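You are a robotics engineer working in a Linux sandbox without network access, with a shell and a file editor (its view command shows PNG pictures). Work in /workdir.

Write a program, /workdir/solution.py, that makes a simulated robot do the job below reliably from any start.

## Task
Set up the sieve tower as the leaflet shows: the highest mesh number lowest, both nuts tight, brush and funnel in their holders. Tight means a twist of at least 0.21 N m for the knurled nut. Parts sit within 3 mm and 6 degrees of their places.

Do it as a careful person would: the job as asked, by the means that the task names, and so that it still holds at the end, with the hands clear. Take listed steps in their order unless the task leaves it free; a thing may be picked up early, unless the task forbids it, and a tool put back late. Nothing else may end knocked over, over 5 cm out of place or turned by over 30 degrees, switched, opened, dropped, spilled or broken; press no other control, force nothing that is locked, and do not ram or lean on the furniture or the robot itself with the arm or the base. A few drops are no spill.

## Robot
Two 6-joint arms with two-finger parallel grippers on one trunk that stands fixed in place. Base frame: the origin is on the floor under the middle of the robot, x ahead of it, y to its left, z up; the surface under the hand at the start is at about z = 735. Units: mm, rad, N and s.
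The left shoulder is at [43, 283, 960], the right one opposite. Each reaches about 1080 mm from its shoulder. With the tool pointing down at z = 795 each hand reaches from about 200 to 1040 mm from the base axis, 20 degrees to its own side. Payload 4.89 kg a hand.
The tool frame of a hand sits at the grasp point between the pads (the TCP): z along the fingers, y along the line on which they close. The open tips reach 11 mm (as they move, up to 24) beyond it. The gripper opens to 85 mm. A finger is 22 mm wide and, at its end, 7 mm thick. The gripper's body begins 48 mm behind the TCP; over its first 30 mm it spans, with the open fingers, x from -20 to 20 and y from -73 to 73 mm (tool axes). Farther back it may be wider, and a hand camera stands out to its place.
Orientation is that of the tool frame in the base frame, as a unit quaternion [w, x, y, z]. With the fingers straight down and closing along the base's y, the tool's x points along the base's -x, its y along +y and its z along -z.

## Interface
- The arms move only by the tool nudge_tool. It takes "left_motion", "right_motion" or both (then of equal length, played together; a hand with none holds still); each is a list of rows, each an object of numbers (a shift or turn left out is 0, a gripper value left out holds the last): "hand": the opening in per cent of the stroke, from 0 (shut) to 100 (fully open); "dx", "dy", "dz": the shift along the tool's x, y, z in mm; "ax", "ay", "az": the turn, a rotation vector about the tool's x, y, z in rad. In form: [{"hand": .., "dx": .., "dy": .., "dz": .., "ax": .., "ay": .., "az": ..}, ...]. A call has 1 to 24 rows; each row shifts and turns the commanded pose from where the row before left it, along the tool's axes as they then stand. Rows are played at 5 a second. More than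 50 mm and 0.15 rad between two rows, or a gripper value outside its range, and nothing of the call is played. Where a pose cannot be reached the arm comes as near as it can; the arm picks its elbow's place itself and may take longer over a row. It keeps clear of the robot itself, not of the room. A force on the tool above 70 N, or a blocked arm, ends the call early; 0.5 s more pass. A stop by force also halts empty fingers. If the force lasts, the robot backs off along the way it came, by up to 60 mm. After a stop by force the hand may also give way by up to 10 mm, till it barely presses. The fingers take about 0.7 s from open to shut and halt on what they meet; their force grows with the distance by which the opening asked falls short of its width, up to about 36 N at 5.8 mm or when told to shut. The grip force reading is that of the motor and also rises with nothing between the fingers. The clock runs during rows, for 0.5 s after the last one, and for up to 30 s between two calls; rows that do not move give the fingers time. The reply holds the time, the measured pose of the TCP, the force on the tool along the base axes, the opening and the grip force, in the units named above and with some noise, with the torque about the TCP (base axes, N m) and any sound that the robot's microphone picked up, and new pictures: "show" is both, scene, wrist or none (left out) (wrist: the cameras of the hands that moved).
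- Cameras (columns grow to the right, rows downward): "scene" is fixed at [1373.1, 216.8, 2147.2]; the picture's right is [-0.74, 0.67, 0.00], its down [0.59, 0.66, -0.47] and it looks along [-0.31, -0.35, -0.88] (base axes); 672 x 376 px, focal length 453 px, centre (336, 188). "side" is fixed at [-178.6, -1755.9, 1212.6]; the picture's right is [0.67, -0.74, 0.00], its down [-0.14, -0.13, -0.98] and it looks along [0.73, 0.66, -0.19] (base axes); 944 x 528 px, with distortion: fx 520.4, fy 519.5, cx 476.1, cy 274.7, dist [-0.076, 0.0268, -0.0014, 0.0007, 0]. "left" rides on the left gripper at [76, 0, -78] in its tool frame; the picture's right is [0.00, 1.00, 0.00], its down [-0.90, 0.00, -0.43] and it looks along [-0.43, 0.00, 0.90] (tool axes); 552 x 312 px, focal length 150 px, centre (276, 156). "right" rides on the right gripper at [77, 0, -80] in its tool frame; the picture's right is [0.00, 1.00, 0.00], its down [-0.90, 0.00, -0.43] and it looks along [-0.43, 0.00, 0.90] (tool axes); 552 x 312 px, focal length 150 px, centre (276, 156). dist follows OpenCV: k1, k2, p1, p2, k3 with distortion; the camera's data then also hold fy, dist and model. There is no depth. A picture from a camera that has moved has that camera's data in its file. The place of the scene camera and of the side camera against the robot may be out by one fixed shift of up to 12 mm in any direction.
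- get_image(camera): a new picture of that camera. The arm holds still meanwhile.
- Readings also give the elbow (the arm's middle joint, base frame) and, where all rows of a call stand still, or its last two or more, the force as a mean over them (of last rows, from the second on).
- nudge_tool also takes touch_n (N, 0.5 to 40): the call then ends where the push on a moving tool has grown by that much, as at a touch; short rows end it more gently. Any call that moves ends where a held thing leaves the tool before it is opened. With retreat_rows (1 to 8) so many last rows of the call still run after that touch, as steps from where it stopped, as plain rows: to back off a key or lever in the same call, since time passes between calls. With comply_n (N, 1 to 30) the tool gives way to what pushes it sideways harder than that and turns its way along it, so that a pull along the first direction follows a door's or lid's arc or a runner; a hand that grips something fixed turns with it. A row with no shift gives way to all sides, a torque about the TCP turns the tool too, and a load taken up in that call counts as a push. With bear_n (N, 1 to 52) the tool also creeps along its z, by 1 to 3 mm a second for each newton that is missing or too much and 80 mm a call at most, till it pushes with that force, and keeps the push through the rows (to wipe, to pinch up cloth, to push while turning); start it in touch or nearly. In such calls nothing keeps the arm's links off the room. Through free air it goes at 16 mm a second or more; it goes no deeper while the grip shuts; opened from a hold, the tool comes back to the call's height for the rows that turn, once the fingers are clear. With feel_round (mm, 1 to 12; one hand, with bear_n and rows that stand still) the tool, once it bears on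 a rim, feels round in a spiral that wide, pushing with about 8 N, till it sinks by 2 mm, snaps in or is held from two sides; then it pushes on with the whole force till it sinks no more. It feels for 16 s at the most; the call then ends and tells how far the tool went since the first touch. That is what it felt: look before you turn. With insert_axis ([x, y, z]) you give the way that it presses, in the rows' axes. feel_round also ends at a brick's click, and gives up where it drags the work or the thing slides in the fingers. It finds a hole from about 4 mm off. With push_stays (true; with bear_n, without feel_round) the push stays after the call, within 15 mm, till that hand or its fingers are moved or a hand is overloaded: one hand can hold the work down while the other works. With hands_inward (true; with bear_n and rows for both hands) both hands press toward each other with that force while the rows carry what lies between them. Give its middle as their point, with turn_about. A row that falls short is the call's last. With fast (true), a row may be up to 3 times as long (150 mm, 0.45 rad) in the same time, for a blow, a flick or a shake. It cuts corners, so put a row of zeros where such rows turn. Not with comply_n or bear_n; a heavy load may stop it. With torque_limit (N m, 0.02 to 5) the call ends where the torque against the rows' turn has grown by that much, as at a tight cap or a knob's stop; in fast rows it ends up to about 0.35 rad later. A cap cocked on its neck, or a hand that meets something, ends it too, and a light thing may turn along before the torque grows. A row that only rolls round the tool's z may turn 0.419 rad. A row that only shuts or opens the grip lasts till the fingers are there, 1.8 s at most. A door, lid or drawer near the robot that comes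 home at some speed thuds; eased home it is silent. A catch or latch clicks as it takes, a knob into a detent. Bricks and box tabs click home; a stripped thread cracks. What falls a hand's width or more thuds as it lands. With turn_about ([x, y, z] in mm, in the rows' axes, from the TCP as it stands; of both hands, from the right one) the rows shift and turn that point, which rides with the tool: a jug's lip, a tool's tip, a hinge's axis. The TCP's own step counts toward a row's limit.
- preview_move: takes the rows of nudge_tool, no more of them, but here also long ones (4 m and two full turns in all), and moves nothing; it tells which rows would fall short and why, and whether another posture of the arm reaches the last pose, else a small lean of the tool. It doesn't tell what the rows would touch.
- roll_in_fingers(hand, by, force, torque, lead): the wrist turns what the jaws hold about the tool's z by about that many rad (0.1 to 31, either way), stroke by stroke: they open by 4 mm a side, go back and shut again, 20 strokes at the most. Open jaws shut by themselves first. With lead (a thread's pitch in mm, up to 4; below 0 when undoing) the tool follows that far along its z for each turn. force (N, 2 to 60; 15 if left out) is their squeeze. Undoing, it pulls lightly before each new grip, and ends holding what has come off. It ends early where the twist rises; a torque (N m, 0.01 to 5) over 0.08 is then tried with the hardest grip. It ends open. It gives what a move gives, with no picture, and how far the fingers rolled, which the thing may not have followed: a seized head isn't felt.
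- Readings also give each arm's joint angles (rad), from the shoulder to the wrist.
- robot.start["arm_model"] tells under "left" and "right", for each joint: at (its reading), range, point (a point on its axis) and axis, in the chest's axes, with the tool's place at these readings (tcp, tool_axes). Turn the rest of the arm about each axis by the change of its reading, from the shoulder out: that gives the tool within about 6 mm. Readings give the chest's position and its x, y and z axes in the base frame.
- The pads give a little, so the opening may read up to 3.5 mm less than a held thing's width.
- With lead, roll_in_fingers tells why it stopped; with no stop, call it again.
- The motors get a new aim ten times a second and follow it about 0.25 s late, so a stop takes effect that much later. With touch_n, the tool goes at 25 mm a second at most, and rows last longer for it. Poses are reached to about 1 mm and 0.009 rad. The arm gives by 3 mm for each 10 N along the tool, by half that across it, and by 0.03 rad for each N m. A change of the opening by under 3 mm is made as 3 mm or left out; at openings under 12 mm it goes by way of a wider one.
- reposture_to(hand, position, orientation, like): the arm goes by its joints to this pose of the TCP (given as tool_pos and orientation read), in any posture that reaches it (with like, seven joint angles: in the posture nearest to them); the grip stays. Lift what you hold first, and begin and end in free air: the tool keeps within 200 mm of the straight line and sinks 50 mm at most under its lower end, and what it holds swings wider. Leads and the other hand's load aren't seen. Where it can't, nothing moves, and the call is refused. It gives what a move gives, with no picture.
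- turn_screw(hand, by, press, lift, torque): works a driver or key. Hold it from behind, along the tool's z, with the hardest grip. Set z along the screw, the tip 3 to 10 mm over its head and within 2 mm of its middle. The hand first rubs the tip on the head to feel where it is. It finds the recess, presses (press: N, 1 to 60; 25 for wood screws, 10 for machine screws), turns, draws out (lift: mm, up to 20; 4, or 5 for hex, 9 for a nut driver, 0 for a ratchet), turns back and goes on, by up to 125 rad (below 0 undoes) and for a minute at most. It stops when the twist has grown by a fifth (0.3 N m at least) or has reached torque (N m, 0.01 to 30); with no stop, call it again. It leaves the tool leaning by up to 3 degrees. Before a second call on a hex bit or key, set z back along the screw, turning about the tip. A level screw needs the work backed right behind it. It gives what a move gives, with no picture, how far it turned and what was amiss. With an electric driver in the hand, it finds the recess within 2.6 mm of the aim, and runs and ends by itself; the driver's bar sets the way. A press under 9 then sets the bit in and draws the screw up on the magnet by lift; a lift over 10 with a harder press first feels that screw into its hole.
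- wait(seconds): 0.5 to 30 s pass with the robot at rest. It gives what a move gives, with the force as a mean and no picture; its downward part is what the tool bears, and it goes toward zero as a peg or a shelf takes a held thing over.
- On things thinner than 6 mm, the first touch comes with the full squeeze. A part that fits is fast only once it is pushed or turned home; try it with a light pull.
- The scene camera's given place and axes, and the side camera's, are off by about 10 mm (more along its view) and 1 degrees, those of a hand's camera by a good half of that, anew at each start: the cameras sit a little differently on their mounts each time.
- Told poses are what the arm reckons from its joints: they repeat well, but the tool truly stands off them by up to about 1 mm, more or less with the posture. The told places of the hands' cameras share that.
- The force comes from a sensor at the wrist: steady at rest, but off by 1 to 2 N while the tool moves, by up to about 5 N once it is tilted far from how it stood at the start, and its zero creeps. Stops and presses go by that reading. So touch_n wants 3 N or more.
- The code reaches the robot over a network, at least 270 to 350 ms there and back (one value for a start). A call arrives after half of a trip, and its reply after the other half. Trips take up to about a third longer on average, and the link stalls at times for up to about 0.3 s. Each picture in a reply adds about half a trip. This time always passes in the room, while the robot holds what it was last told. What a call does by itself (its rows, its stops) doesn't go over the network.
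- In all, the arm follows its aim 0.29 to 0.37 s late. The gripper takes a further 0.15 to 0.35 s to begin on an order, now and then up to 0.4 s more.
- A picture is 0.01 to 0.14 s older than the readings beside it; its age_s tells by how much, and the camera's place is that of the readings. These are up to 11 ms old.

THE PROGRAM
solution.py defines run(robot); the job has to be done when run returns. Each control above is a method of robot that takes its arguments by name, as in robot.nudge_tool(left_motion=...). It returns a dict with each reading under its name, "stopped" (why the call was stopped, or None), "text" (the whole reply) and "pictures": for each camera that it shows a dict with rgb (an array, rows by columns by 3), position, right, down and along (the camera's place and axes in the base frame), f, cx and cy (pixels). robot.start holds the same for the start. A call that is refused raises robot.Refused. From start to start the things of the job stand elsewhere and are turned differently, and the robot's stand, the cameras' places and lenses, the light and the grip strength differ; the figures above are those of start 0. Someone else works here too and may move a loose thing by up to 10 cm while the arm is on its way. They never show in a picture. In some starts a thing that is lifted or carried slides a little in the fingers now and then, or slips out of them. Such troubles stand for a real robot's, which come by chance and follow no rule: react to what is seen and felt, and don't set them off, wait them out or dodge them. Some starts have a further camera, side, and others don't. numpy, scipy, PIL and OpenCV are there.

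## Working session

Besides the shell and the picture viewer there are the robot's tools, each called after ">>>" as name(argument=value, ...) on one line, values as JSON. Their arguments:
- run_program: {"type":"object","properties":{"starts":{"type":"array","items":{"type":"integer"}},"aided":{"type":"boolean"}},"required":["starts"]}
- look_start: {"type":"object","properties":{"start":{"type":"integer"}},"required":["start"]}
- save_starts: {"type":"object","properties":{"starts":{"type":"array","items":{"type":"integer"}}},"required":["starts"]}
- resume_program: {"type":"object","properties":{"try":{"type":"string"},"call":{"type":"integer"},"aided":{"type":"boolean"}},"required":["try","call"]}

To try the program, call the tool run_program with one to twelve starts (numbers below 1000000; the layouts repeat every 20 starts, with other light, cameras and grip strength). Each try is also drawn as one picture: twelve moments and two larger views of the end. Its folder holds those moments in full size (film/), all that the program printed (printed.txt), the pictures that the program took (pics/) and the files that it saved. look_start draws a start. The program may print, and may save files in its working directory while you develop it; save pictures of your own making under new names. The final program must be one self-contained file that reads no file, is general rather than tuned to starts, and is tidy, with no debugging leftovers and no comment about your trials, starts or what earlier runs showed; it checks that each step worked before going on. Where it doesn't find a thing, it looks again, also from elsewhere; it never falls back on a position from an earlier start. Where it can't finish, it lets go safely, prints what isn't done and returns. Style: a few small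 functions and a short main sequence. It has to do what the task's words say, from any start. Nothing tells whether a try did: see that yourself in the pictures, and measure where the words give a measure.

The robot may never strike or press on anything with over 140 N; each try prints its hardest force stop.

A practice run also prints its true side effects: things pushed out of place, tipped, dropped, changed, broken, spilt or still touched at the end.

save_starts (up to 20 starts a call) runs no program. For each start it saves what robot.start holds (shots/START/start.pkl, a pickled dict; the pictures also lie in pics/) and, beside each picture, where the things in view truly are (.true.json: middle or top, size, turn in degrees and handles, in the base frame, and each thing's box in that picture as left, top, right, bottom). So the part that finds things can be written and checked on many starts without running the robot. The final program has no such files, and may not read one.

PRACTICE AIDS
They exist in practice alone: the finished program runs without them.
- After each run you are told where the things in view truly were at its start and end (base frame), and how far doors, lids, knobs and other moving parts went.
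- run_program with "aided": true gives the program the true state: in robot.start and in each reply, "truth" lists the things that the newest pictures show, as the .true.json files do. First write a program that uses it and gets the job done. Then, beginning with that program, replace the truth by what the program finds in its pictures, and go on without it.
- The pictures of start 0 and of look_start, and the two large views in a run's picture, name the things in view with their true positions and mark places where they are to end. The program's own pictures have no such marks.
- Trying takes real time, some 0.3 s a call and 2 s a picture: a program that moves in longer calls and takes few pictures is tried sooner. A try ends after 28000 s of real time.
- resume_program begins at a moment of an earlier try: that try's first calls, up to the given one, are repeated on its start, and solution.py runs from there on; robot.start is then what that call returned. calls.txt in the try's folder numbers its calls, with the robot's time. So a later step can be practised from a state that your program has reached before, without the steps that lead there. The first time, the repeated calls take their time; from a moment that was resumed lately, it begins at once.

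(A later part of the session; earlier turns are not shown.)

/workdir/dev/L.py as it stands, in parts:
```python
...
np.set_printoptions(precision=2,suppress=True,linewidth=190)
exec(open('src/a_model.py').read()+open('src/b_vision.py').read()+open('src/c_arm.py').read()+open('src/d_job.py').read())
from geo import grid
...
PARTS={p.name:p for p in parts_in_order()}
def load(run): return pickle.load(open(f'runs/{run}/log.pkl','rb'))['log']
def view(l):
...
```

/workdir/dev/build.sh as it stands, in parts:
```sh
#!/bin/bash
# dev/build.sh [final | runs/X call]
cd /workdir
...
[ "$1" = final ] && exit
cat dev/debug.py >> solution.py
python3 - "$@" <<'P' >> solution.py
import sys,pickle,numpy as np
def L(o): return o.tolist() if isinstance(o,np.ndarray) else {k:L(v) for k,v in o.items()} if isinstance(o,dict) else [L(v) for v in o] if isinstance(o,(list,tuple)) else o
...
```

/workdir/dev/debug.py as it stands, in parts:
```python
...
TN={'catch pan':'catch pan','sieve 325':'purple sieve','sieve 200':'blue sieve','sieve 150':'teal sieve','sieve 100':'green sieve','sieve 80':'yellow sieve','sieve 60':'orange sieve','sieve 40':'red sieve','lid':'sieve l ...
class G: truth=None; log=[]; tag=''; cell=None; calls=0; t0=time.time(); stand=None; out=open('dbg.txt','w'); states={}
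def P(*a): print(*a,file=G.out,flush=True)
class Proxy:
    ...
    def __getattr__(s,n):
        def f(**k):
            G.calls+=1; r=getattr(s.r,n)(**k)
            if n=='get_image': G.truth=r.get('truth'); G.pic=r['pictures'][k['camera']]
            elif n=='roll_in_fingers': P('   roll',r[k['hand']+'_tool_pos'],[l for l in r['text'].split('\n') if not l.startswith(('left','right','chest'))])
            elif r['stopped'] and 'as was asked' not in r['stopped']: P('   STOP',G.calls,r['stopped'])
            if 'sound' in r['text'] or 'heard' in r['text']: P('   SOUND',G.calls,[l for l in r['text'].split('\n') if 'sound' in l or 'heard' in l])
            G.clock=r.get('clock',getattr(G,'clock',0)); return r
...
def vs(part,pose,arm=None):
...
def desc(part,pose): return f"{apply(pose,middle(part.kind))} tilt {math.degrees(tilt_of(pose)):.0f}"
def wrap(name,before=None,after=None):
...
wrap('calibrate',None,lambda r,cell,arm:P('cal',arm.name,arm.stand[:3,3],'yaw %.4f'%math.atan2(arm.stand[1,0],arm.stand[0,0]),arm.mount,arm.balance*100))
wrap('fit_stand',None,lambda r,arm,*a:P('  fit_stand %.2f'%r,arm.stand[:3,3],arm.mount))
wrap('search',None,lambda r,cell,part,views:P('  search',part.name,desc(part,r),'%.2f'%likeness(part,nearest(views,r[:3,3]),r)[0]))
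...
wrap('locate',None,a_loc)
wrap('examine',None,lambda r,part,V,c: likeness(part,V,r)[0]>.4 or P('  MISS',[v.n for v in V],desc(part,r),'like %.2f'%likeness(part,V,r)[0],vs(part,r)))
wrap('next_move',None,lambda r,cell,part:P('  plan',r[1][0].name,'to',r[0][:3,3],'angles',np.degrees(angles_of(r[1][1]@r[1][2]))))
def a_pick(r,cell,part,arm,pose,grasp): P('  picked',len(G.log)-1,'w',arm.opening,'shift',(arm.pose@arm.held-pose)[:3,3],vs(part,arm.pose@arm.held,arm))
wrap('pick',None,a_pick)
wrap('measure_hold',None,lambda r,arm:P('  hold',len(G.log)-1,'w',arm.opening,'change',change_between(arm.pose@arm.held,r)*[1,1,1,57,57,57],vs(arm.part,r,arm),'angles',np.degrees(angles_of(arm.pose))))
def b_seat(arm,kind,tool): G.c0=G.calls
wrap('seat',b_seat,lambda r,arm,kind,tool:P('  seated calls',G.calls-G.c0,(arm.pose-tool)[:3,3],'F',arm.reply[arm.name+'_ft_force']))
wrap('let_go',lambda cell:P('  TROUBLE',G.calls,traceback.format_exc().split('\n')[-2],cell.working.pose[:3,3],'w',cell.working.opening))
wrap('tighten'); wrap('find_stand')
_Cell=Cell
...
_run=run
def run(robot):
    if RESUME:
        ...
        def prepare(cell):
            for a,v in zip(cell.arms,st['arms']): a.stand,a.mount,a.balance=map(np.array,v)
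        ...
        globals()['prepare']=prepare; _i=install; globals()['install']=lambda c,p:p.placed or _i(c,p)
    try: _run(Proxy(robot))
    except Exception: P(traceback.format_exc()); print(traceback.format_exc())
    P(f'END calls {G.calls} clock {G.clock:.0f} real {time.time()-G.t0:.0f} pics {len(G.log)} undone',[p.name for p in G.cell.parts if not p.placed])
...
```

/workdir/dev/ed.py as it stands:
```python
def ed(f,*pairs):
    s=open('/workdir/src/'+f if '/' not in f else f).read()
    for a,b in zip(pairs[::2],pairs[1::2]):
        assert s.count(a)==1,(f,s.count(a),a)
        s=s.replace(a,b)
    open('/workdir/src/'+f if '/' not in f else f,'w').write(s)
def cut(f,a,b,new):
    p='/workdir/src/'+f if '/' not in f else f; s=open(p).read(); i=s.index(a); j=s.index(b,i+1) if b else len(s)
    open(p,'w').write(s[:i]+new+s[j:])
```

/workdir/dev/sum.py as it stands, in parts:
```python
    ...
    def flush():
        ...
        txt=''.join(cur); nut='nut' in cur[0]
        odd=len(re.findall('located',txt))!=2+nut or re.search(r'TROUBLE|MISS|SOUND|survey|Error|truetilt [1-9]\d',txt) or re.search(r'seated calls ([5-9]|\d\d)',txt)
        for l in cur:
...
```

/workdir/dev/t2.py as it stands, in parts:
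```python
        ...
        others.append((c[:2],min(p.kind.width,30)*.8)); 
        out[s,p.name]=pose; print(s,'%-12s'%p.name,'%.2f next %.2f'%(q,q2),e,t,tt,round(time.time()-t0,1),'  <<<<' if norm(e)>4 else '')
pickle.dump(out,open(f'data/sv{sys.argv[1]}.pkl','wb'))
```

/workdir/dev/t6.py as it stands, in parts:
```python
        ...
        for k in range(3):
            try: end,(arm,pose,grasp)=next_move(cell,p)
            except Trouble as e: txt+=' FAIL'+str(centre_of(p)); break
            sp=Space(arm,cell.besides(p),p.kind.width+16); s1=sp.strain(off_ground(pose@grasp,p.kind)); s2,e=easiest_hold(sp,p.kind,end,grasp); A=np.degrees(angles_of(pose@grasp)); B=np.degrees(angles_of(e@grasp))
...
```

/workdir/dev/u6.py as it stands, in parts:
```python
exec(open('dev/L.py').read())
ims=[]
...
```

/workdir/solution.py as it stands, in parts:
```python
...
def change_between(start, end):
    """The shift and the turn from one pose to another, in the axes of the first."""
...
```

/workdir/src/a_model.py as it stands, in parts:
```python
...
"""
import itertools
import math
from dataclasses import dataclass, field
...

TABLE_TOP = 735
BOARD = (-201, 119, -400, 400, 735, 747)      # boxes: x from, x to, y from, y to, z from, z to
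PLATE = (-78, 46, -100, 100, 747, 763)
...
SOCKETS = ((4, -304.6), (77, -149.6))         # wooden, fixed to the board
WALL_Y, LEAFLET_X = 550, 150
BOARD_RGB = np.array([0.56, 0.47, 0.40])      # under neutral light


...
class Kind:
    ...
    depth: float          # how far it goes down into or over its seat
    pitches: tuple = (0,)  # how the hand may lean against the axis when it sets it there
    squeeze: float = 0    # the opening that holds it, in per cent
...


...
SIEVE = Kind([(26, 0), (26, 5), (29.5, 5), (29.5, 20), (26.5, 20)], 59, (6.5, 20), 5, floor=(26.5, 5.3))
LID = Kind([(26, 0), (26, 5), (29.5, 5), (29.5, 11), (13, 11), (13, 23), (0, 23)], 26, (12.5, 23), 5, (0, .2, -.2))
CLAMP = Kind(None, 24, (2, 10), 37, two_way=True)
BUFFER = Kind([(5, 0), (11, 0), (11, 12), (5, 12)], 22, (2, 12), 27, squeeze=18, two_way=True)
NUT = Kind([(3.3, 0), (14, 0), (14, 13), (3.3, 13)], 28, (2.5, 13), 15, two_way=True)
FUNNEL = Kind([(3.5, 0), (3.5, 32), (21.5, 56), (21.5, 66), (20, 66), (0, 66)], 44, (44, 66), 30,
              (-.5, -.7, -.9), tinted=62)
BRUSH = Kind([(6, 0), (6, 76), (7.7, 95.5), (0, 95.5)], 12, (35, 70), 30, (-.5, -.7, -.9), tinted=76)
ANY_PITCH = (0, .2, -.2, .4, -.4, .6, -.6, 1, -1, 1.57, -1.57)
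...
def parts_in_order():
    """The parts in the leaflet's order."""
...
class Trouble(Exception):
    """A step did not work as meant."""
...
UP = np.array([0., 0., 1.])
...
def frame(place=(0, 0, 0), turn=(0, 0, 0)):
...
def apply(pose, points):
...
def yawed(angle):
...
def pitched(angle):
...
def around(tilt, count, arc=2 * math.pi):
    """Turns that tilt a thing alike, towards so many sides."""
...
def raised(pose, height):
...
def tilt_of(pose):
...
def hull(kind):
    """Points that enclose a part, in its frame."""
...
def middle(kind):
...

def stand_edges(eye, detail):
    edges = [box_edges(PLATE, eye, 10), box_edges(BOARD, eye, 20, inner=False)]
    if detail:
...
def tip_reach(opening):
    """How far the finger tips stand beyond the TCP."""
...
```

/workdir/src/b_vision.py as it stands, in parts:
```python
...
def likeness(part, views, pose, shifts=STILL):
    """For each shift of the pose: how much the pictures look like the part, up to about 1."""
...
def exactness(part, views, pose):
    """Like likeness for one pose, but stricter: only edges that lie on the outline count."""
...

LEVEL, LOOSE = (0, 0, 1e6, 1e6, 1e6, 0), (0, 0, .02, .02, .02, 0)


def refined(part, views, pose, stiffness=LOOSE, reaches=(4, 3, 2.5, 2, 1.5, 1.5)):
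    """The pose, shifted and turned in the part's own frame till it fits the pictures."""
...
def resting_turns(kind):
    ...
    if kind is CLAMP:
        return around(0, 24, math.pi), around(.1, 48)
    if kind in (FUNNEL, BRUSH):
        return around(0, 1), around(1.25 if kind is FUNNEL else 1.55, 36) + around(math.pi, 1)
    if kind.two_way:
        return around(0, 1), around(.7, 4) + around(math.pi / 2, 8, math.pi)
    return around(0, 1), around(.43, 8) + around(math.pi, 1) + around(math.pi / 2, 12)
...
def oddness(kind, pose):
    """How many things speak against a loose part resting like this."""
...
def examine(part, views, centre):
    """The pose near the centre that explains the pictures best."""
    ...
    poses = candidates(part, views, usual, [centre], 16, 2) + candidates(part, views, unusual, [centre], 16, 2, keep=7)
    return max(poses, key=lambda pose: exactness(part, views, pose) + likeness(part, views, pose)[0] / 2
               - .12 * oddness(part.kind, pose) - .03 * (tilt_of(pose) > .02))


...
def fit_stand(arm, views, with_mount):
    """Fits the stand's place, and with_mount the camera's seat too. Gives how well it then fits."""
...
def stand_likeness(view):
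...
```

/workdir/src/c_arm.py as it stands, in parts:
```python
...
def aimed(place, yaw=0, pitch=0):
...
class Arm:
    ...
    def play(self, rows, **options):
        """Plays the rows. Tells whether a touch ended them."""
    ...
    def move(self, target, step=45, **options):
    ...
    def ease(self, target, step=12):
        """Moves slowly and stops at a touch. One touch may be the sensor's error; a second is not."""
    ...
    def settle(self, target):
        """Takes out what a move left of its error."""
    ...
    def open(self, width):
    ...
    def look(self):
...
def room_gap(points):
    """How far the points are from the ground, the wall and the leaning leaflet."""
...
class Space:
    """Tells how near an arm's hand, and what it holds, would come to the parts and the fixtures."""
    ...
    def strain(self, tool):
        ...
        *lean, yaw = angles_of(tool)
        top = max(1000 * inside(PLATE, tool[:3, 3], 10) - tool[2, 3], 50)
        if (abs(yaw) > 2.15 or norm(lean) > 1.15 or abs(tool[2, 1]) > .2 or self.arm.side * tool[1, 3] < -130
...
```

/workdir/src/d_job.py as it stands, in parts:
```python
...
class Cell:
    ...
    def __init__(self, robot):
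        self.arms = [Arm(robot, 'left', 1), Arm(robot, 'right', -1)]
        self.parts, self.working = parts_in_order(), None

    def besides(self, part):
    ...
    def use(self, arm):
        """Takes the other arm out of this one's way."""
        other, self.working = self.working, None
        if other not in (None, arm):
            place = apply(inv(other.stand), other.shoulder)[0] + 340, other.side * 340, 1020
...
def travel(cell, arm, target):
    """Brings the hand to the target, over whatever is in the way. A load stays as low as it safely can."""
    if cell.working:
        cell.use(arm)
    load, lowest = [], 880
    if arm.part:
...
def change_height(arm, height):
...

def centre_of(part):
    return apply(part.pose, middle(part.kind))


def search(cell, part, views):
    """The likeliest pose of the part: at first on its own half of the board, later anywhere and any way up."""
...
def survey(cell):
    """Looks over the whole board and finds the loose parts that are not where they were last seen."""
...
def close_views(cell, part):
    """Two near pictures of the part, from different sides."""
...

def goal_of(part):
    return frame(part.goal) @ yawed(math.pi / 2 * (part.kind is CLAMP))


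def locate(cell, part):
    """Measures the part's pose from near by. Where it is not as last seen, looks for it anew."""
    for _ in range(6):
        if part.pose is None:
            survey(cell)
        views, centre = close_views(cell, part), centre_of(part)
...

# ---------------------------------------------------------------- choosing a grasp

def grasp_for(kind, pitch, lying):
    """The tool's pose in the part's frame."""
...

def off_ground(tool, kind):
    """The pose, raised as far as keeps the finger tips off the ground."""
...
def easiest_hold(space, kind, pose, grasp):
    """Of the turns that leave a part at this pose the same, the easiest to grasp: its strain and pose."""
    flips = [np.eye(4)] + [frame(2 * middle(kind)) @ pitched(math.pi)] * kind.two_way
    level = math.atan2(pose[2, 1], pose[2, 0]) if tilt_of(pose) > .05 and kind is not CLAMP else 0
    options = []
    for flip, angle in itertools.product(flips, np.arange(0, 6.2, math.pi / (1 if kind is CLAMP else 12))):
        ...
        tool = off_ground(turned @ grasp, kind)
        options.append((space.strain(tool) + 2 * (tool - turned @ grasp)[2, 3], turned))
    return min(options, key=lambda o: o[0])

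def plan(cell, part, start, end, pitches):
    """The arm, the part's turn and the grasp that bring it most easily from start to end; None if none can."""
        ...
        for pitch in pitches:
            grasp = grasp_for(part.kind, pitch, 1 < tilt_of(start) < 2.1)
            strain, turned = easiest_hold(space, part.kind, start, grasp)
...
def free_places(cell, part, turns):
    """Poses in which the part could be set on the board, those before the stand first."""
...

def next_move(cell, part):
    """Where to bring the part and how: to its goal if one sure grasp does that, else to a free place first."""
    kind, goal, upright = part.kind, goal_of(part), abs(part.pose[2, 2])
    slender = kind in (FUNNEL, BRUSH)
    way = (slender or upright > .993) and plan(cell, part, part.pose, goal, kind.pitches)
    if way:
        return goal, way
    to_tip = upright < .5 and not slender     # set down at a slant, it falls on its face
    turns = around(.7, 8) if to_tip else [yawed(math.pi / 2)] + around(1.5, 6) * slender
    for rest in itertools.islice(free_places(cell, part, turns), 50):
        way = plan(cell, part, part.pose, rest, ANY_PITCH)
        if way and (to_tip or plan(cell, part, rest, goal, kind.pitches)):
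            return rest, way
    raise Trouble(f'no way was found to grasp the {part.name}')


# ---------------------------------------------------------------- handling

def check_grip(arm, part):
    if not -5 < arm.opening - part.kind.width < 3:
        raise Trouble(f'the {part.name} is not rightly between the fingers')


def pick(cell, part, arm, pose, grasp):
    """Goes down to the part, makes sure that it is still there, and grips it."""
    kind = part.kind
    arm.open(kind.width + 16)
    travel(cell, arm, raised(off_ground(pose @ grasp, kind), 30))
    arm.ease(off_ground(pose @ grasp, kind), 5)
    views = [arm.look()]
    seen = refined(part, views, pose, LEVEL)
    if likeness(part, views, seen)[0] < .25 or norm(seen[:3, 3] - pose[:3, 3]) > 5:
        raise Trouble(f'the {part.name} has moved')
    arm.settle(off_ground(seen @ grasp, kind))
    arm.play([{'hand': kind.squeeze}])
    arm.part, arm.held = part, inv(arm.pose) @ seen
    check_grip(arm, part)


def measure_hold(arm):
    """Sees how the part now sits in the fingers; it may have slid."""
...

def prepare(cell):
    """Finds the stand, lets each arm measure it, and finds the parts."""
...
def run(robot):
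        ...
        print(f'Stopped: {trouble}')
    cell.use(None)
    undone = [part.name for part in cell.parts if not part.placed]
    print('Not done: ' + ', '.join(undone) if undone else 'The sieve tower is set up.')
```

View /workdir/v/a.png

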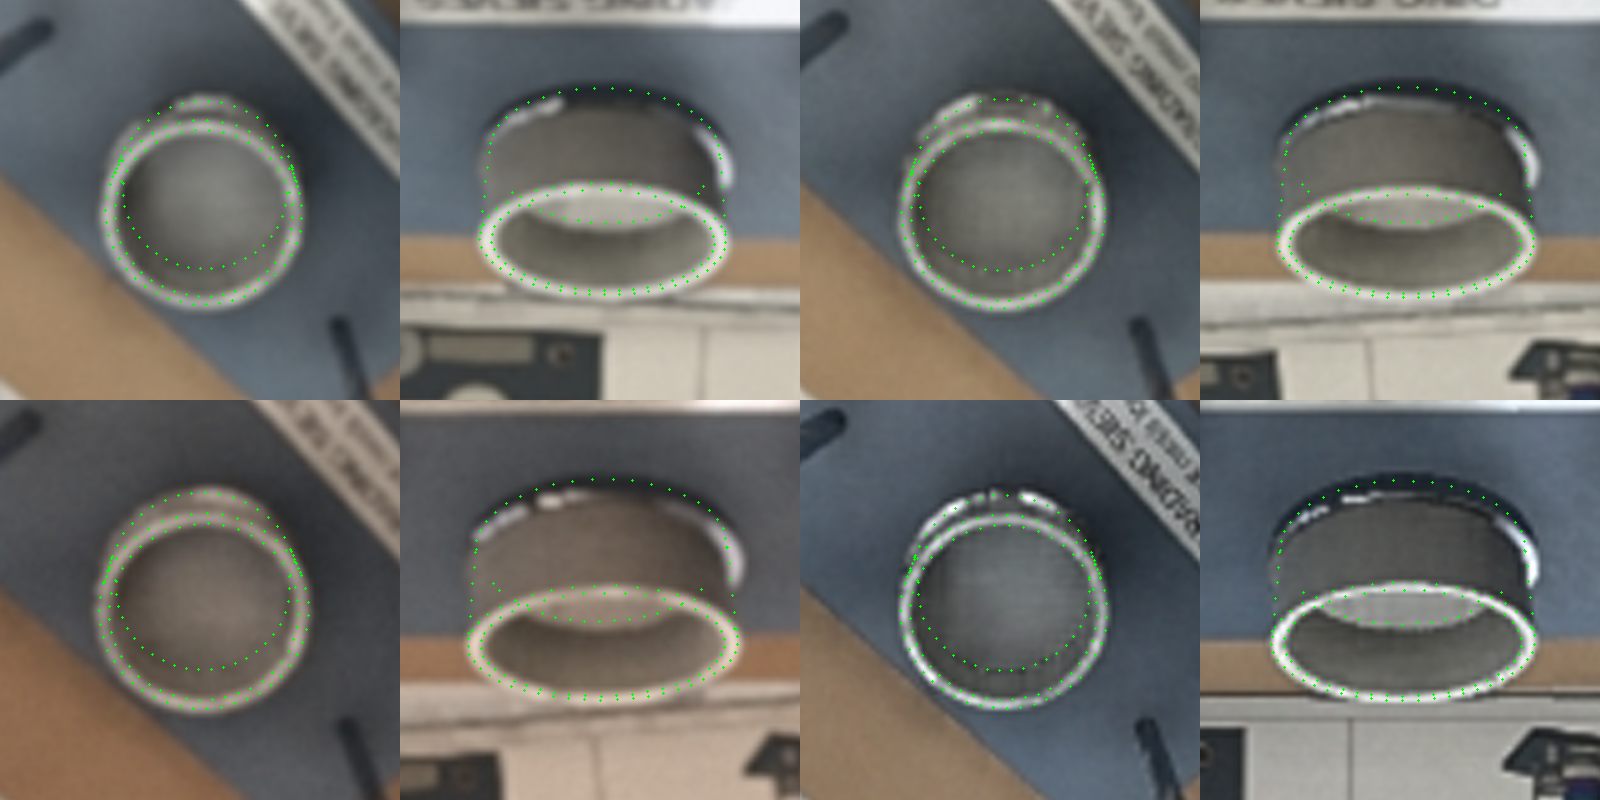

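```bash
cd /workdir; cp -r src src_016; cat > dev/p1.py <<'E'
exec(open('dev/ed.py').read())
ed('a_model.py',
'import itertools\n','import contextlib\nimport itertools\n',
'TABLE_TOP = 735\n','TABLE_TOP, TABLE_EDGE = 735, -255\n',
"    pitches: tuple = (0,)  # how","    play: float = 3       # a touch that is less than this above the seat counts as seated\n    pitches: tuple = (0,)  # how",
"(0, 23)], 26, (12.5, 23), 5, (0, .2, -.2))","(0, 23)], 26, (12.5, 23), 5,\n           pitches=(0, .2, -.2))",
"CLAMP = Kind(None, 24, (2, 10), 37, two_way=True)","CLAMP = Kind(None, 24, (2, 10), 37, 8, two_way=True)",
"(2, 12), 27, squeeze=18","(2, 12), 27, 2.5, squeeze=18",
"(2.5, 13), 15, two_way=True)","(2.5, 13), 15, 10)",
"(44, 66), 30,\n","(44, 66), 30, 10,\n",
"(35, 70), 30, (-.5","(35, 70), 30, 10, (-.5",
"def stand_edges(eye, detail):",'''def flipped(kind):
    """The turn that sets a part on its head in the same place."""
    return frame(2 * middle(kind)) @ pitched(math.pi)


def stand_edges(eye, detail):''')
ed('b_vision.py',
"around(0, 24, math.pi), around(.1, 48)","around(0, 48, math.pi), around(.1, 72)",
"    if kind.two_way:\n","    if kind in (BUFFER, NUT):\n",
'''    return max(poses, key=lambda pose: exactness(part, views, pose) + likeness(part, views, pose)[0] / 2
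               - .12 * oddness(part.kind, pose) - .03 * (tilt_of(pose) > .02))
''','''    return max(poses, key=lambda pose: merit(part, views, pose) - .12 * oddness(part.kind, pose)
               - .03 * (tilt_of(pose) > .02))


def examine_goal(part, views):
    """The pose in its seat, or caught above it, that explains the pictures best."""
    goal, across = goal_of(part), range(-16, 17, 2)
    shifts = np.array(list(itertools.product(across, across, range(0, int(part.kind.depth) + 9, 2))), float)
    starts = [shifts[likeness(part, views, goal, shifts).argmax()]] + [UP * height for height in (0, 4, 8, 12)]
    stiffness = ON_ROD if part.kind in (BUFFER, NUT) else LOOSE
    poses = [refined(part, views, frame(shift) @ goal, stiffness) for shift in starts]
    return max(poses, key=lambda pose: merit(part, views, pose) - .015 * min(norm(pose[:3, 3] - part.goal), 5))
''',
'''LEVEL, LOOSE = (0, 0, 1e6, 1e6, 1e6, 0), (0, 0, .02, .02, .02, 0)
''','''def merit(part, views, pose):
    return exactness(part, views, pose) + likeness(part, views, pose)[0] / 2


# How stiffly a fit holds the part's shifts and turns, each along and about its own x, y and z.
LOOSE, LEVEL = (0, 0, .02, .02, .02, 0), (0, 0, 1e6, 1e6, 1e6, 0)
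ON_ROD, IN_HAND = (0, 0, .02, 1e6, 1e6, 0), (.1, 1e6, .1, 1e6, 3, 1e6)
''')
ed('a_model.py','''def stand_edges(eye, detail):''','''def goal_of(part):
    return frame(part.goal) @ yawed(math.pi / 2 * (part.kind is CLAMP))


def centre_of(part):
    return apply(part.pose, middle(part.kind))


def stand_edges(eye, detail):''')
ed('c_arm.py',"- tool[2, 3], 50)","- tool[2, 3], 35)")
ed('d_job.py','''def centre_of(part):
    return apply(part.pose, middle(part.kind))


''','')
cut('d_job.py','def goal_of(part):','# ---------------------------------------------------------------- choosing a grasp','''def follow_stand(cell, views):
    """Measures the stand again, since its loose board may have been pushed."""
    arm = views[0].arm
    before, quality = arm.stand, np.mean([stand_likeness(view) for view in views])
    better = fit_stand(arm, views, False) > max(quality + .03, .5)
    change, arm.stand = inv(before) @ arm.stand, before
    for arm in cell.arms if better else ():
        arm.stand = arm.stand @ change


def recognise(cell, part, views):
    """The part's pose in the views, near where it was last seen; None if it is not there."""
    centre = centre_of(part)[:2]
    if norm(centre - part.goal[:2]) < 25:
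        follow_stand(cell, views)
        pose = examine_goal(part, views)
        if likeness(part, views, pose)[0] > .4:
            return pose
    pose = examine(part, views, centre)
    return pose if likeness(part, views, pose)[0] > .4 else None


def locate(cell, part):
    """Measures the part's pose from near by. Where it is not as last seen, looks for it anew."""
    while len(part.misses) < 10:
        if part.pose is None and len(part.misses) % 4 == 2:
            part.pose = goal_of(part)
        elif part.pose is None:
            survey(cell)
        pose = recognise(cell, part, close_views(cell, part))
        if pose is not None:
            keep_face = part.kind is NUT and pose[:3, 2] @ part.pose[:3, 2] < -.5     # its faces look alike
            part.pose = pose @ flipped(NUT) if keep_face else pose
            return
        part.misses.append(centre_of(part)[:2])
        part.pose = None
    raise Trouble(f'the {part.name} was not found')


''')
cut('d_job.py','def grasp_for(','def off_ground','''def grasp_for(kind, pitch, tilt):
    """The tool's pose in the frame of a part that stands, lies or is upside down, as its tilt says."""
    height = np.mean(kind.band) if 1 < tilt < 2.1 else kind.band[0] + 11 * abs(math.sin(pitch)) + 9 * math.cos(pitch)
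    grasp = aimed(height * UP, 0, pitch) @ frame((9 - tip_reach(kind.width)) * UP)
    return grasp if tilt < 2.1 else frame(sum(kind.band) * UP) @ pitched(math.pi) @ grasp


''')
ed('d_job.py',
'''    flips = [np.eye(4)] + [frame(2 * middle(kind)) @ pitched(math.pi)] * kind.two_way
    level = math.atan2(pose[2, 1], pose[2, 0]) if tilt_of(pose) > .05 and kind is not CLAMP else 0
''','''    flips = [np.eye(4)] + [flipped(kind)] * kind.two_way
    level = math.atan2(pose[2, 1], pose[2, 0]) if norm(pose[2, :2]) > .05 and kind is not CLAMP else 0
''',
'''        options.append((space.strain(tool) + 2 * (tool - turned @ grasp)[2, 3], turned))
''','''        rise = (tool - turned @ grasp)[2, 3]
        options.append((space.strain(tool) + 2 * rise if rise < 7 else math.inf, turned))
''',
"grasp_for(part.kind, pitch, 1 < tilt_of(start) < 2.1)","grasp_for(part.kind, pitch, tilt_of(start))")
cut('d_job.py','def next_move(','def prepare(','''def next_move(cell, part):
    """Where to bring the part and how: to its goal if one sure grasp does that, else to a free place first."""
    kind, goal, tilt = part.kind, goal_of(part), tilt_of(part.pose)
    slender = kind in (FUNNEL, BRUSH)
    way = (slender or tilt < .12) and plan(cell, part, part.pose, goal, kind.pitches)
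    if way:
        return goal, way
    if tilt > 2.1:                    # upside down: first on its side
        turns, last_stop = around(math.pi / 2, 8), False
    elif tilt > 1 and not slender:    # on its side: set down at a slant, it falls on its foot
        turns, last_stop = around(.7, 8), False
    else:
        turns, last_stop = [yawed(math.pi / 2)] + around(1.5, 6) * slender, True
    for rest in itertools.islice(free_places(cell, part, turns), 50):
        way = plan(cell, part, part.pose, rest, ANY_PITCH)
        if way and (not last_stop or plan(cell, part, rest, goal, kind.pitches)):
            return rest, way
    return None


# ---------------------------------------------------------------- handling

def holds(arm, kind):
    return -5 < arm.opening - kind.width < 3


def pick(cell, part, arm, pose, grasp):
    """Goes down to the part, makes sure that it is still there, and grips it."""
    kind = part.kind
    arm.open(kind.width + 16)
    travel(cell, arm, raised(off_ground(pose @ grasp, kind), 30))
    arm.ease(off_ground(pose @ grasp, kind), 5)
    views = [arm.look()]
    seen = refined(part, views, pose, LEVEL)
    if likeness(part, views, seen)[0] < .25 or norm(seen[:3, 3] - pose[:3, 3]) > 6:
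        raise Trouble(f'the {part.name} has moved')
    seen = seen if tilt_of(pose) < 1 else pose
    arm.settle(off_ground(seen @ grasp, kind))
    arm.play([{'hand': kind.squeeze}])
    if not holds(arm, kind):
        arm.open(kind.width + 16)
        raise Trouble(f'the {part.name} did not come between the fingers')
    arm.part, arm.held = part, inv(arm.pose) @ seen


def measure_hold(arm):
    """Sees how the part now sits in the fingers; it may have slid."""
    part, views = arm.part, [arm.look()]
    poses = [refined(part, views, arm.pose @ frame(UP * slide) @ arm.held, IN_HAND, (3, 2, 2, 1.5, 1.5))
             for slide in (0, -3, 3, -6, 6)]
    best = max(poses, key=lambda pose: merit(part, views, pose) * (1.4 if pose is poses[0] else 1))
    held = inv(arm.pose) @ best
    return held if norm(held[:3, 3] - arm.held[:3, 3]) > 2.5 else arm.held


def seat(arm, kind, tool):
    """Lowers the part into its seat. Where it stands on a rim instead, feels for the way in."""
    def press():
        """How far above its seat the part comes to stand."""
        arm.move(raised(arm.pose, tool[2, 3] - 5 - arm.pose[2, 3]), 2, touch_n=5)
        return arm.pose[2, 3] - tool[2, 3]

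    def enter(offset):
        arm.settle(frame(offset + UP * (kind.depth + 9)) @ tool)
        return press()

    if enter(0) < kind.play or press() < kind.play:
        return
    if kind in (SIEVE, LID):          # feeling round would drag the loose tower along
        tried = [(arm.pose[2, 3] - tool[2, 3], 0)]
        for offset in (1.8 * turn[:3, 0] for turn in around(0, 6)):
            arm.move(raised(arm.pose, kind.depth + 3), 5)
            tried.append((enter(offset), offset))
            if tried[-1][0] < kind.play:
                return
        arm.move(raised(arm.pose, kind.depth + 3), 5)
        enter(min(tried, key=lambda trial: trial[0])[1])
        return
    for _ in range(2):
        arm.play([{}, {}], bear_n=10, feel_round=3, insert_axis=(-tool[2, :3]).tolist())
        if press() < kind.play:
            return
    raise Trouble('it did not go into its seat')


def put(cell, arm, end):
    """Carries the held part to the pose, sets it down and lets go."""
    part, kind = arm.part, arm.part.kind
    at_goal = np.allclose(end, goal_of(part))
    strain, end = easiest_hold(Space(arm, cell.besides(part), kind.width + 16), kind, end, inv(arm.held))
    if strain == math.inf:
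        raise Trouble(f'the {part.name} cannot be set down as it is held')
    planned = off_ground(end @ inv(arm.held), kind)
    travel(cell, arm, raised(planned, kind.depth * at_goal + 16))
    if not holds(arm, kind):
        raise Trouble(f'the {part.name} has slipped')
    if at_goal:
        tool = end @ inv(measure_hold(arm))
        seat(arm, kind, raised(tool, max(0, (planned - tool)[2, 3])))     # the finger tips go no deeper than planned
    else:
        arm.move(raised(arm.pose, -24), 2, touch_n=4)
    part.pose = end
    arm.open(kind.width + 16)


def drag_clear(cell, part):
    """Presses on a part that the fingers cannot get round, and draws it to where they can."""
    others = Space(cell.arms[0], cell.besides(part), 85).points
    for distance, turn in itertools.product((18, 35), around(0, 4)):
        shift = frame(distance * turn[:3, 0])
        filled = apply(shift @ part.pose, hull(part.kind))
        free = room_gap(filled).min() > -3 and filled[:, 0].mean() > TABLE_EDGE + 10 and cdist(filled, others).min() > 8
        way = free and plan(cell, part, shift @ part.pose, shift @ part.pose, (0,))
        if way:
            arm, pose, grasp = way
            tool = inv(shift) @ pose @ grasp
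            arm.open(0)
            travel(cell, arm, raised(tool, filled[:, 2].max() + tip_reach(0) + 8 - tool[2, 3]))
            arm.move(raised(arm.pose, -14), 2, touch_n=4)
            arm.move(shift @ arm.pose, 1.5, bear_n=12)
            change_height(arm, arm.pose[2, 3] + 25)
            part.pose = shift @ part.pose
            return
    raise Trouble(f'no way was found to grasp the {part.name}')


def tighten(cell, nut):
    """Runs the nut down its rod and tightens it. One that is down and still turns freely is upside down."""
    pose = frame((*nut.goal[:2], nut.pose[2, 3]))
    way = plan(cell, nut, pose, pose, NUT.pitches)
    if not way:
        raise Trouble(f'the {nut.name} is out of reach')
    arm, pose, grasp = way
    arm.open(NUT.width + 14)
    travel(cell, arm, pose @ grasp)
    arm.settle(pose @ grasp)
    down = is_at_goal(nut)
    for _ in range(2 if down else 4):
        arm.reply = arm.robot.roll_in_fingers(hand=arm.name, by=25, force=15, torque=TWIST, lead=PITCH * (not down))
        if 'rose to the torque' in arm.reply['text']:
            arm.open(NUT.width + 14)
            return
    if down:
        nut.pose = nut.pose @ flipped(NUT)
    raise Trouble(f'the {nut.name} did not come tight')


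def is_at_goal(part, above=0):
    """Whether the part was seen upright in its seat, or at most so much above it."""
    top, aim = (apply(pose, hull(part.kind))[:, 2].max() for pose in (part.pose, goal_of(part)))
    return norm(centre_of(part)[:2] - part.goal[:2]) < 5 and -3.5 < top - aim < 3.5 + above and tilt_of(part.pose) < .1


def let_go(cell):
    """Sets down whatever the working hand still holds: on a free place, or failing that where it is."""
    arm, troubles = cell.working, (Trouble, StopIteration, cell.robot.Refused)
    if arm is None or arm.part is None:
        return
    part, empty = arm.part, max(arm.part.kind.squeeze * .85 + .8, 4)
    if arm.opening > empty:
        with contextlib.suppress(*troubles):
            return put(cell, arm, next(free_places(cell, part, [yawed(math.pi / 2)])))
    if arm.opening > empty:
        with contextlib.suppress(*troubles):
            arm.move(raised(arm.pose, TABLE_TOP - arm.pose[2, 3]), 5, touch_n=4)
    below = (arm.pose @ arm.held)[:2, 3]
    part.pose = goal_of(part) if norm(below - part.goal[:2]) < 25 else frame((*below, BOARD[5]))
    arm.open(max(arm.opening, part.kind.width) + 16)


# ---------------------------------------------------------------- the job

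def install(cell, part):
    """Works on the part till it is seen at its goal, and, if it is a nut, tight."""
    tight = part.kind is not NUT
    for _ in range(16):
        try:
            locate(cell, part)
            if tight and is_at_goal(part):
                part.pose, part.placed = goal_of(part), True
                return
            if part.kind is NUT and is_at_goal(part, 10):
                tighten(cell, part)
                tight = True
            elif move := next_move(cell, part):
                end, (arm, pose, grasp) = move
                pick(cell, part, arm, pose, grasp)
                put(cell, arm, end)
            else:
                drag_clear(cell, part)
        except (Trouble, cell.robot.Refused) as trouble:
            print(f'{part.name}: {trouble}')
            let_go(cell)
    raise Trouble(f'the {part.name} could not be put in its place')


''')
ed('d_job.py',
"        self.parts, self.working = parts_in_order(), None","        self.robot, self.parts, self.working = robot, parts_in_order(), None",
"        other, self.working = self.working, None\n","        other, self.working = self.working, None\n",
"    cell.use(None)\n","    with contextlib.suppress(Trouble, robot.Refused):\n        cell.use(None)\n")
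ed('a_model.py',"WALL_Y, LEAFLET_X = 550, 150\n","WALL_Y, LEAFLET_X = 550, 150\nPITCH, TWIST = 1.25, .28                      # of the nuts; the twist (N m) lies safely over the 0.21 asked for\n")
E
python3 dev/p1.py; python3 --version; grep -n "cell.working" src/d_job.py
```

```text
Python 3.13.15
25:    if cell.working:
104:    for arm in sorted(cell.arms, key=lambda arm: arm is not cell.working):
123:            strain = space.strain(tool) + away / 20 + 3 * (arm is not cell.working) - arm.side * centre[1] / 30
381:    arm, troubles = cell.working, (Trouble, StopIteration, cell.robot.Refused)
```

```bash
cd /workdir; cat > dev/p2.py <<'E'
exec(open('dev/ed.py').read())
ed('d_job.py',"lead=PITCH * (not down))","lead=PITCH)",
'''        other, self.working = self.working, None
        if other not in (None, arm):
            place = apply(inv(other.stand), other.shoulder)[0] + 340, other.side * 340, 1020
            travel(self, other, aimed(place))
''','''        other = self.working
        if other not in (None, arm):
            place = apply(inv(other.stand), other.shoulder)[0] + 340, other.side * 340, 1020
            travel(self, other, aimed(place))
''',
'''    if cell.working:
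        cell.use(arm)
''','''    cell.use(arm)
''',
'''    if arm is None or arm.part is None:
''','''    if arm.part is None:
''')
ed('dev/debug.py',
"G.calls+=1; r=getattr","G.calls+=1\n            if time.time()-G.t0>G.cap: raise TimeoutError('cap')\n            r=getattr",
"class G: truth=None;","class G: cap=6000; truth=None;",
"wrap('fit_stand',None,lambda r,arm,*a:P('  fit_stand %.2f'%r,arm.stand[:3,3],arm.mount))",
"wrap('fit_stand',None,lambda r,arm,V,m:m and P('  fit_stand %.2f'%r,arm.stand[:3,3],arm.mount))\ndef b_fs(cell,V): G.s0=V[0].arm.stand\nwrap('follow_stand',b_fs,lambda r,cell,V:np.allclose(G.s0,V[0].arm.stand) or P('  STAND moved',change_between(G.s0,V[0].arm.stand)*[1,1,1,200,200,200]))",
"wrap('examine',None,lambda r,part,V,c: likeness(part,V,r)[0]>.4 or P('  MISS',[v.n for v in V],desc(part,r),'like %.2f'%likeness(part,V,r)[0],vs(part,r)))",
"wrap('examine',None,lambda r,part,V,c: likeness(part,V,r)[0]>.4 or P('  MISS',[v.n for v in V],desc(part,r),'like %.2f'%likeness(part,V,r)[0],vs(part,r)))\nwrap('examine_goal',None,lambda r,part,V: likeness(part,V,r)[0]>.4 or P('  MISS goal',[v.n for v in V],desc(part,r),'like %.2f'%likeness(part,V,r)[0],vs(part,r)))",
"lambda r,cell,part:P('  plan',","lambda r,cell,part:P('  plan NONE') if r is None else P('  plan',",
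"change_between(arm.pose@arm.held,r)*[1,1,1,57,57,57],vs(arm.part,r,arm)","change_between(arm.held,r)*[1,1,1,57,57,57],vs(arm.part,arm.pose@r,arm)",
"def b_seat(arm,kind,tool): G.c0=G.calls\n","def b_seat(arm,kind,tool): G.c0=G.calls; G.touch=[]\n",
"P('  seated calls',G.calls-G.c0,(arm.pose-tool)[:3,3],","P('  seated touches',len(G.touch),np.array(G.touch)-tool[2,3]-arm.stand[2,3],(arm.pose-tool)[:3,3],",
"            if 'sound' in","            if G.tag=='seat' and ('touch_n' in k or 'bear_n' in k) and (r['stopped'] or len(k.get('left_motion') or k.get('right_motion'))<24): G.touch.append(r[G.cell.working.name+'_tool_pos'][2])\n            if 'sound' in",
"wrap('tighten');","wrap('drag_clear',None,lambda r,cell,part:P('  DRAGGED',desc(part,part.pose))); wrap('tighten');",
"    try: _run(Proxy(robot))\n","    try: G.start=robot.start; _run(Proxy(robot)); G.after()\n",
"class G: cap=6000;","class G: after=lambda:0; cap=6000;")
ed('dev/sum.py',r"r'TROUBLE|MISS|SOUND|survey|Error|truetilt [1-9]\d'",r"r'TROUBLE|MISS|SOUND|survey|Error|STAND|DRAG|truetilt [1-9]\d'",r"r'seated calls ([5-9]|\d\d)'",r"r'seated touches ([5-9]|\d\d)'")
ed('dev/build.sh','cat dev/debug.py >> solution.py\n','cat dev/debug.py >> solution.py\n[ -n "$EXP" ] && cat dev/$EXP.py >> solution.py\n')
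E
python3 dev/p2.py; sed -i 's/try: end,(arm,pose,grasp)=next_move(cell,p)/try: end,(arm,pose,grasp)=next_move(cell,p)/; s/except Trouble as e/except TypeError as e/' dev/t6.py
cat > dev/u7.py <<'E'
exec(open('dev/L.py').read())
import glob
names=list(PARTS); F={}; T={}
for run in sys.argv[1:]:
    L=load(run); n=0; done=set()
    for n,l in enumerate(L[:140]):
        if l['tag']=='measure_hold' and L[n+1]['tag']=='close_views' and l['part'] not in done:
            done.add(l['part']); V=[view(L[n+1]),view(L[n+2])]; V[1].arm=V[0].arm; part=PARTS[l['part']]; t0=time.time()
            cell=types.SimpleNamespace(arms=[V[0].arm]); s0=V[0].arm.stand; follow_stand(cell,V); ch=change_between(s0,V[0].arm.stand)
            V[0].arm.stand=s0@frame((1.5,-1,0)); follow_stand(cell,V); ch2=change_between(s0,V[0].arm.stand); V[0].arm.stand=s0
            part.pose=examine_goal(part,V); top,aim=(apply(p,hull(part.kind))[:,2].max() for p in (part.pose,goal_of(part)))
            k=names.index(part.name)+1; nxt=PARTS[names[k%16]]; fp=examine_goal(nxt,V)
            print(run[9:],part.name[:9].ljust(9),'st %.1f %.1f'%(norm(ch[:2]),norm(ch2[:2])),'xy %.1f top %.1f like %.2f'%(norm(centre_of(part)[:2]-part.goal[:2]),top-aim,likeness(part,V,part.pose)[0]),'next %.2f'%likeness(nxt,V,fp)[0],'t%.0f'%(time.time()-t0),end=' | ' if len(done)%2 else '\n')
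    print()
E
export OMP_NUM_THREADS=1; (python3 dev/u7.py 016_start0 016_start14 > /tmp/a.txt 2>&1 &  python3 dev/u7.py 015_start4 016_start13 > /tmp/b.txt 2>&1; wait); cat /tmp/a.txt /tmp/b.txt
```

```text
0 catch pan st 0.0 0.3 xy 0.3 top 1.4 like 0.69 next 0.08 t1 | 0 sieve 325 st 0.0 0.2 xy 1.7 top 0.9 like 0.81 next 0.20 t2
0 sieve 200 st 0.0 0.3 xy 1.2 top 1.5 like 0.84 next 0.09 t2 | 0 sieve 150 st 0.0 0.2 xy 2.1 top 1.4 like 0.79 next 0.08 t2
0 sieve 100 st 0.0 0.3 xy 3.1 top 0.9 like 0.83 next 0.08 t2 | 0 sieve 80  st 0.0 0.2 xy 2.3 top 1.7 like 0.90 next 0.10 t2
0 sieve 60  st 0.0 0.1 xy 1.7 top 0.8 like 0.85 next 0.11 t2 | 0 sieve 40  st 0.0 0.1 xy 0.8 top 0.3 like 0.86 next 0.38 t2
0 lid       st 0.0 0.2 xy 0.9 top 0.7 like 0.68 next 0.17 t2 | 0 clamp bar st 0.0 0.2 xy 1.0 top 0.1 like 0.69 next 0.02 t2
0 right buf st 0.0 0.3 xy 0.4 top -0.6 like 0.68 next 0.01 t1 | 0 left buff st 0.0 1.8 xy 0.5 top 0.9 like 0.62 next 0.20 t1
0 right nut st 0.0 0.2 xy 0.2 top 6.7 like 0.76 next 0.01 t1 | 0 left nut  st 0.0 0.1 xy 0.1 top 6.3 like 0.77 next 0.12 t2
0 funnel    st 0.0 0.3 xy 0.8 top 0.5 like 0.59 next 0.04 t2 | 
14 catch pan st 0.0 0.2 xy 0.8 top 0.5 like 0.69 next 0.08 t2 | 14 sieve 325 st 0.0 0.1 xy 1.5 top 0.9 like 0.76 next 0.18 t2
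14 sieve 200 st 0.0 0.1 xy 0.9 top 0.9 like 0.82 next 0.08 t2 | 14 sieve 150 st 0.0 0.2 xy 1.9 top 1.2 like 0.76 next 0.08 t2
14 sieve 100 st 0.0 0.2 xy 2.2 top 0.9 like 0.83 next 0.08 t2 | 14 sieve 80  st 0.0 0.1 xy 2.1 top 1.2 like 0.89 next 0.09 t2
14 sieve 60  st 0.0 0.1 xy 2.0 top 0.3 like 0.84 next 0.08 t2 | 14 sieve 40  st 0.0 0.0 xy 1.8 top -0.3 like 0.83 next 0.27 t2
14 lid       st 0.0 0.1 xy 0.3 top 0.5 like 0.67 next 0.16 t2 | 14 clamp bar st 0.0 0.2 xy 1.1 top 0.5 like 0.60 next 0.01 t1
14 right buf st 0.0 0.4 xy 0.3 top -0.3 like 0.64 next 0.00 t1 | 14 left buff st 0.0 1.8 xy 0.6 top 0.0 like 0.67 next 0.25 t1
14 right nut st 0.0 0.3 xy 0.4 top 6.4 like 0.73 next 0.01 t1 | 14 left nut  st 0.0 0.2 xy 0.5 top 6.2 like 0.76 next 0.01 t2

4 catch pan st 0.0 0.4 xy 0.3 top 1.1 like 0.72 next 0.08 t2 | 4 sieve 325 st 0.0 0.4 xy 0.4 top 1.0 like 0.82 next 0.24 t1
4 sieve 200 st 0.0 0.3 xy 1.3 top 0.4 like 0.86 next 0.09 t1 | 4 sieve 150 st 0.0 0.3 xy 0.6 top 0.8 like 0.78 next 0.08 t1
4 sieve 100 st 0.0 0.2 xy 0.7 top 0.4 like 0.85 next 0.08 t1 | 4 sieve 80  st 0.0 0.3 xy 0.8 top 0.9 like 0.91 next 0.09 t1
4 sieve 60  st 0.0 0.3 xy 0.7 top 0.2 like 0.84 next 0.08 t2 | 4 sieve 40  st 0.0 0.2 xy 0.6 top 0.3 like 0.85 next 0.33 t2
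4 lid       st 0.0 0.1 xy 0.5 top -0.2 like 0.67 next 0.17 t2 | 4 clamp bar st 0.0 0.3 xy 0.4 top 0.6 like 0.68 next 0.08 t2
4 right buf st 0.0 0.2 xy 0.3 top 0.1 like 0.63 next 0.01 t1 | 4 left buff st 0.0 0.2 xy 0.4 top -0.0 like 0.66 next 0.26 t1
4 right nut st 0.0 0.2 xy 0.3 top 7.1 like 0.76 next 0.02 t1 | 4 left nut  st 0.0 0.1 xy 0.3 top 6.6 like 0.76 next 0.07 t1
4 funnel    st 0.0 0.6 xy 0.7 top 0.8 like 0.55 next 0.03 t2 | 4 brush     st 0.0 1.8 xy 1.2 top -0.2 like 0.58 next 0.28 t1

13 catch pan st 0.0 0.3 xy 0.6 top 1.3 like 0.73 next 0.08 t2 | 13 sieve 325 st 0.0 0.2 xy 0.4 top 1.1 like 0.83 next 0.19 t2
13 sieve 200 st 0.0 0.3 xy 0.8 top 0.9 like 0.83 next 0.08 t2 | 13 sieve 150 st 0.0 0.4 xy 1.4 top 1.0 like 0.77 next 0.07 t2
13 sieve 100 st 0.0 0.2 xy 0.9 top 0.8 like 0.83 next 0.08 t1 | 13 sieve 80  st 0.0 0.2 xy 1.4 top 1.1 like 0.88 next 0.09 t1
13 sieve 60  st 0.0 0.2 xy 1.5 top 0.8 like 0.84 next 0.09 t2 | 13 sieve 40  st 0.0 0.1 xy 0.5 top 0.0 like 0.84 next 0.29 t2
13 lid       st 0.0 0.3 xy 0.5 top 1.4 like 0.65 next 0.01 t2 | 13 clamp bar st 0.0 0.3 xy 1.3 top -0.1 like 0.67 next 0.03 t2
13 right buf st 0.0 1.8 xy 0.2 top 1.4 like 0.65 next 0.01 t1 | 13 left buff st 0.0 0.4 xy 0.0 top 0.4 like 0.63 next 0.25 t2
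13 right nut st 0.0 0.3 xy 0.2 top 7.3 like 0.76 next 0.00 t1 | 
```

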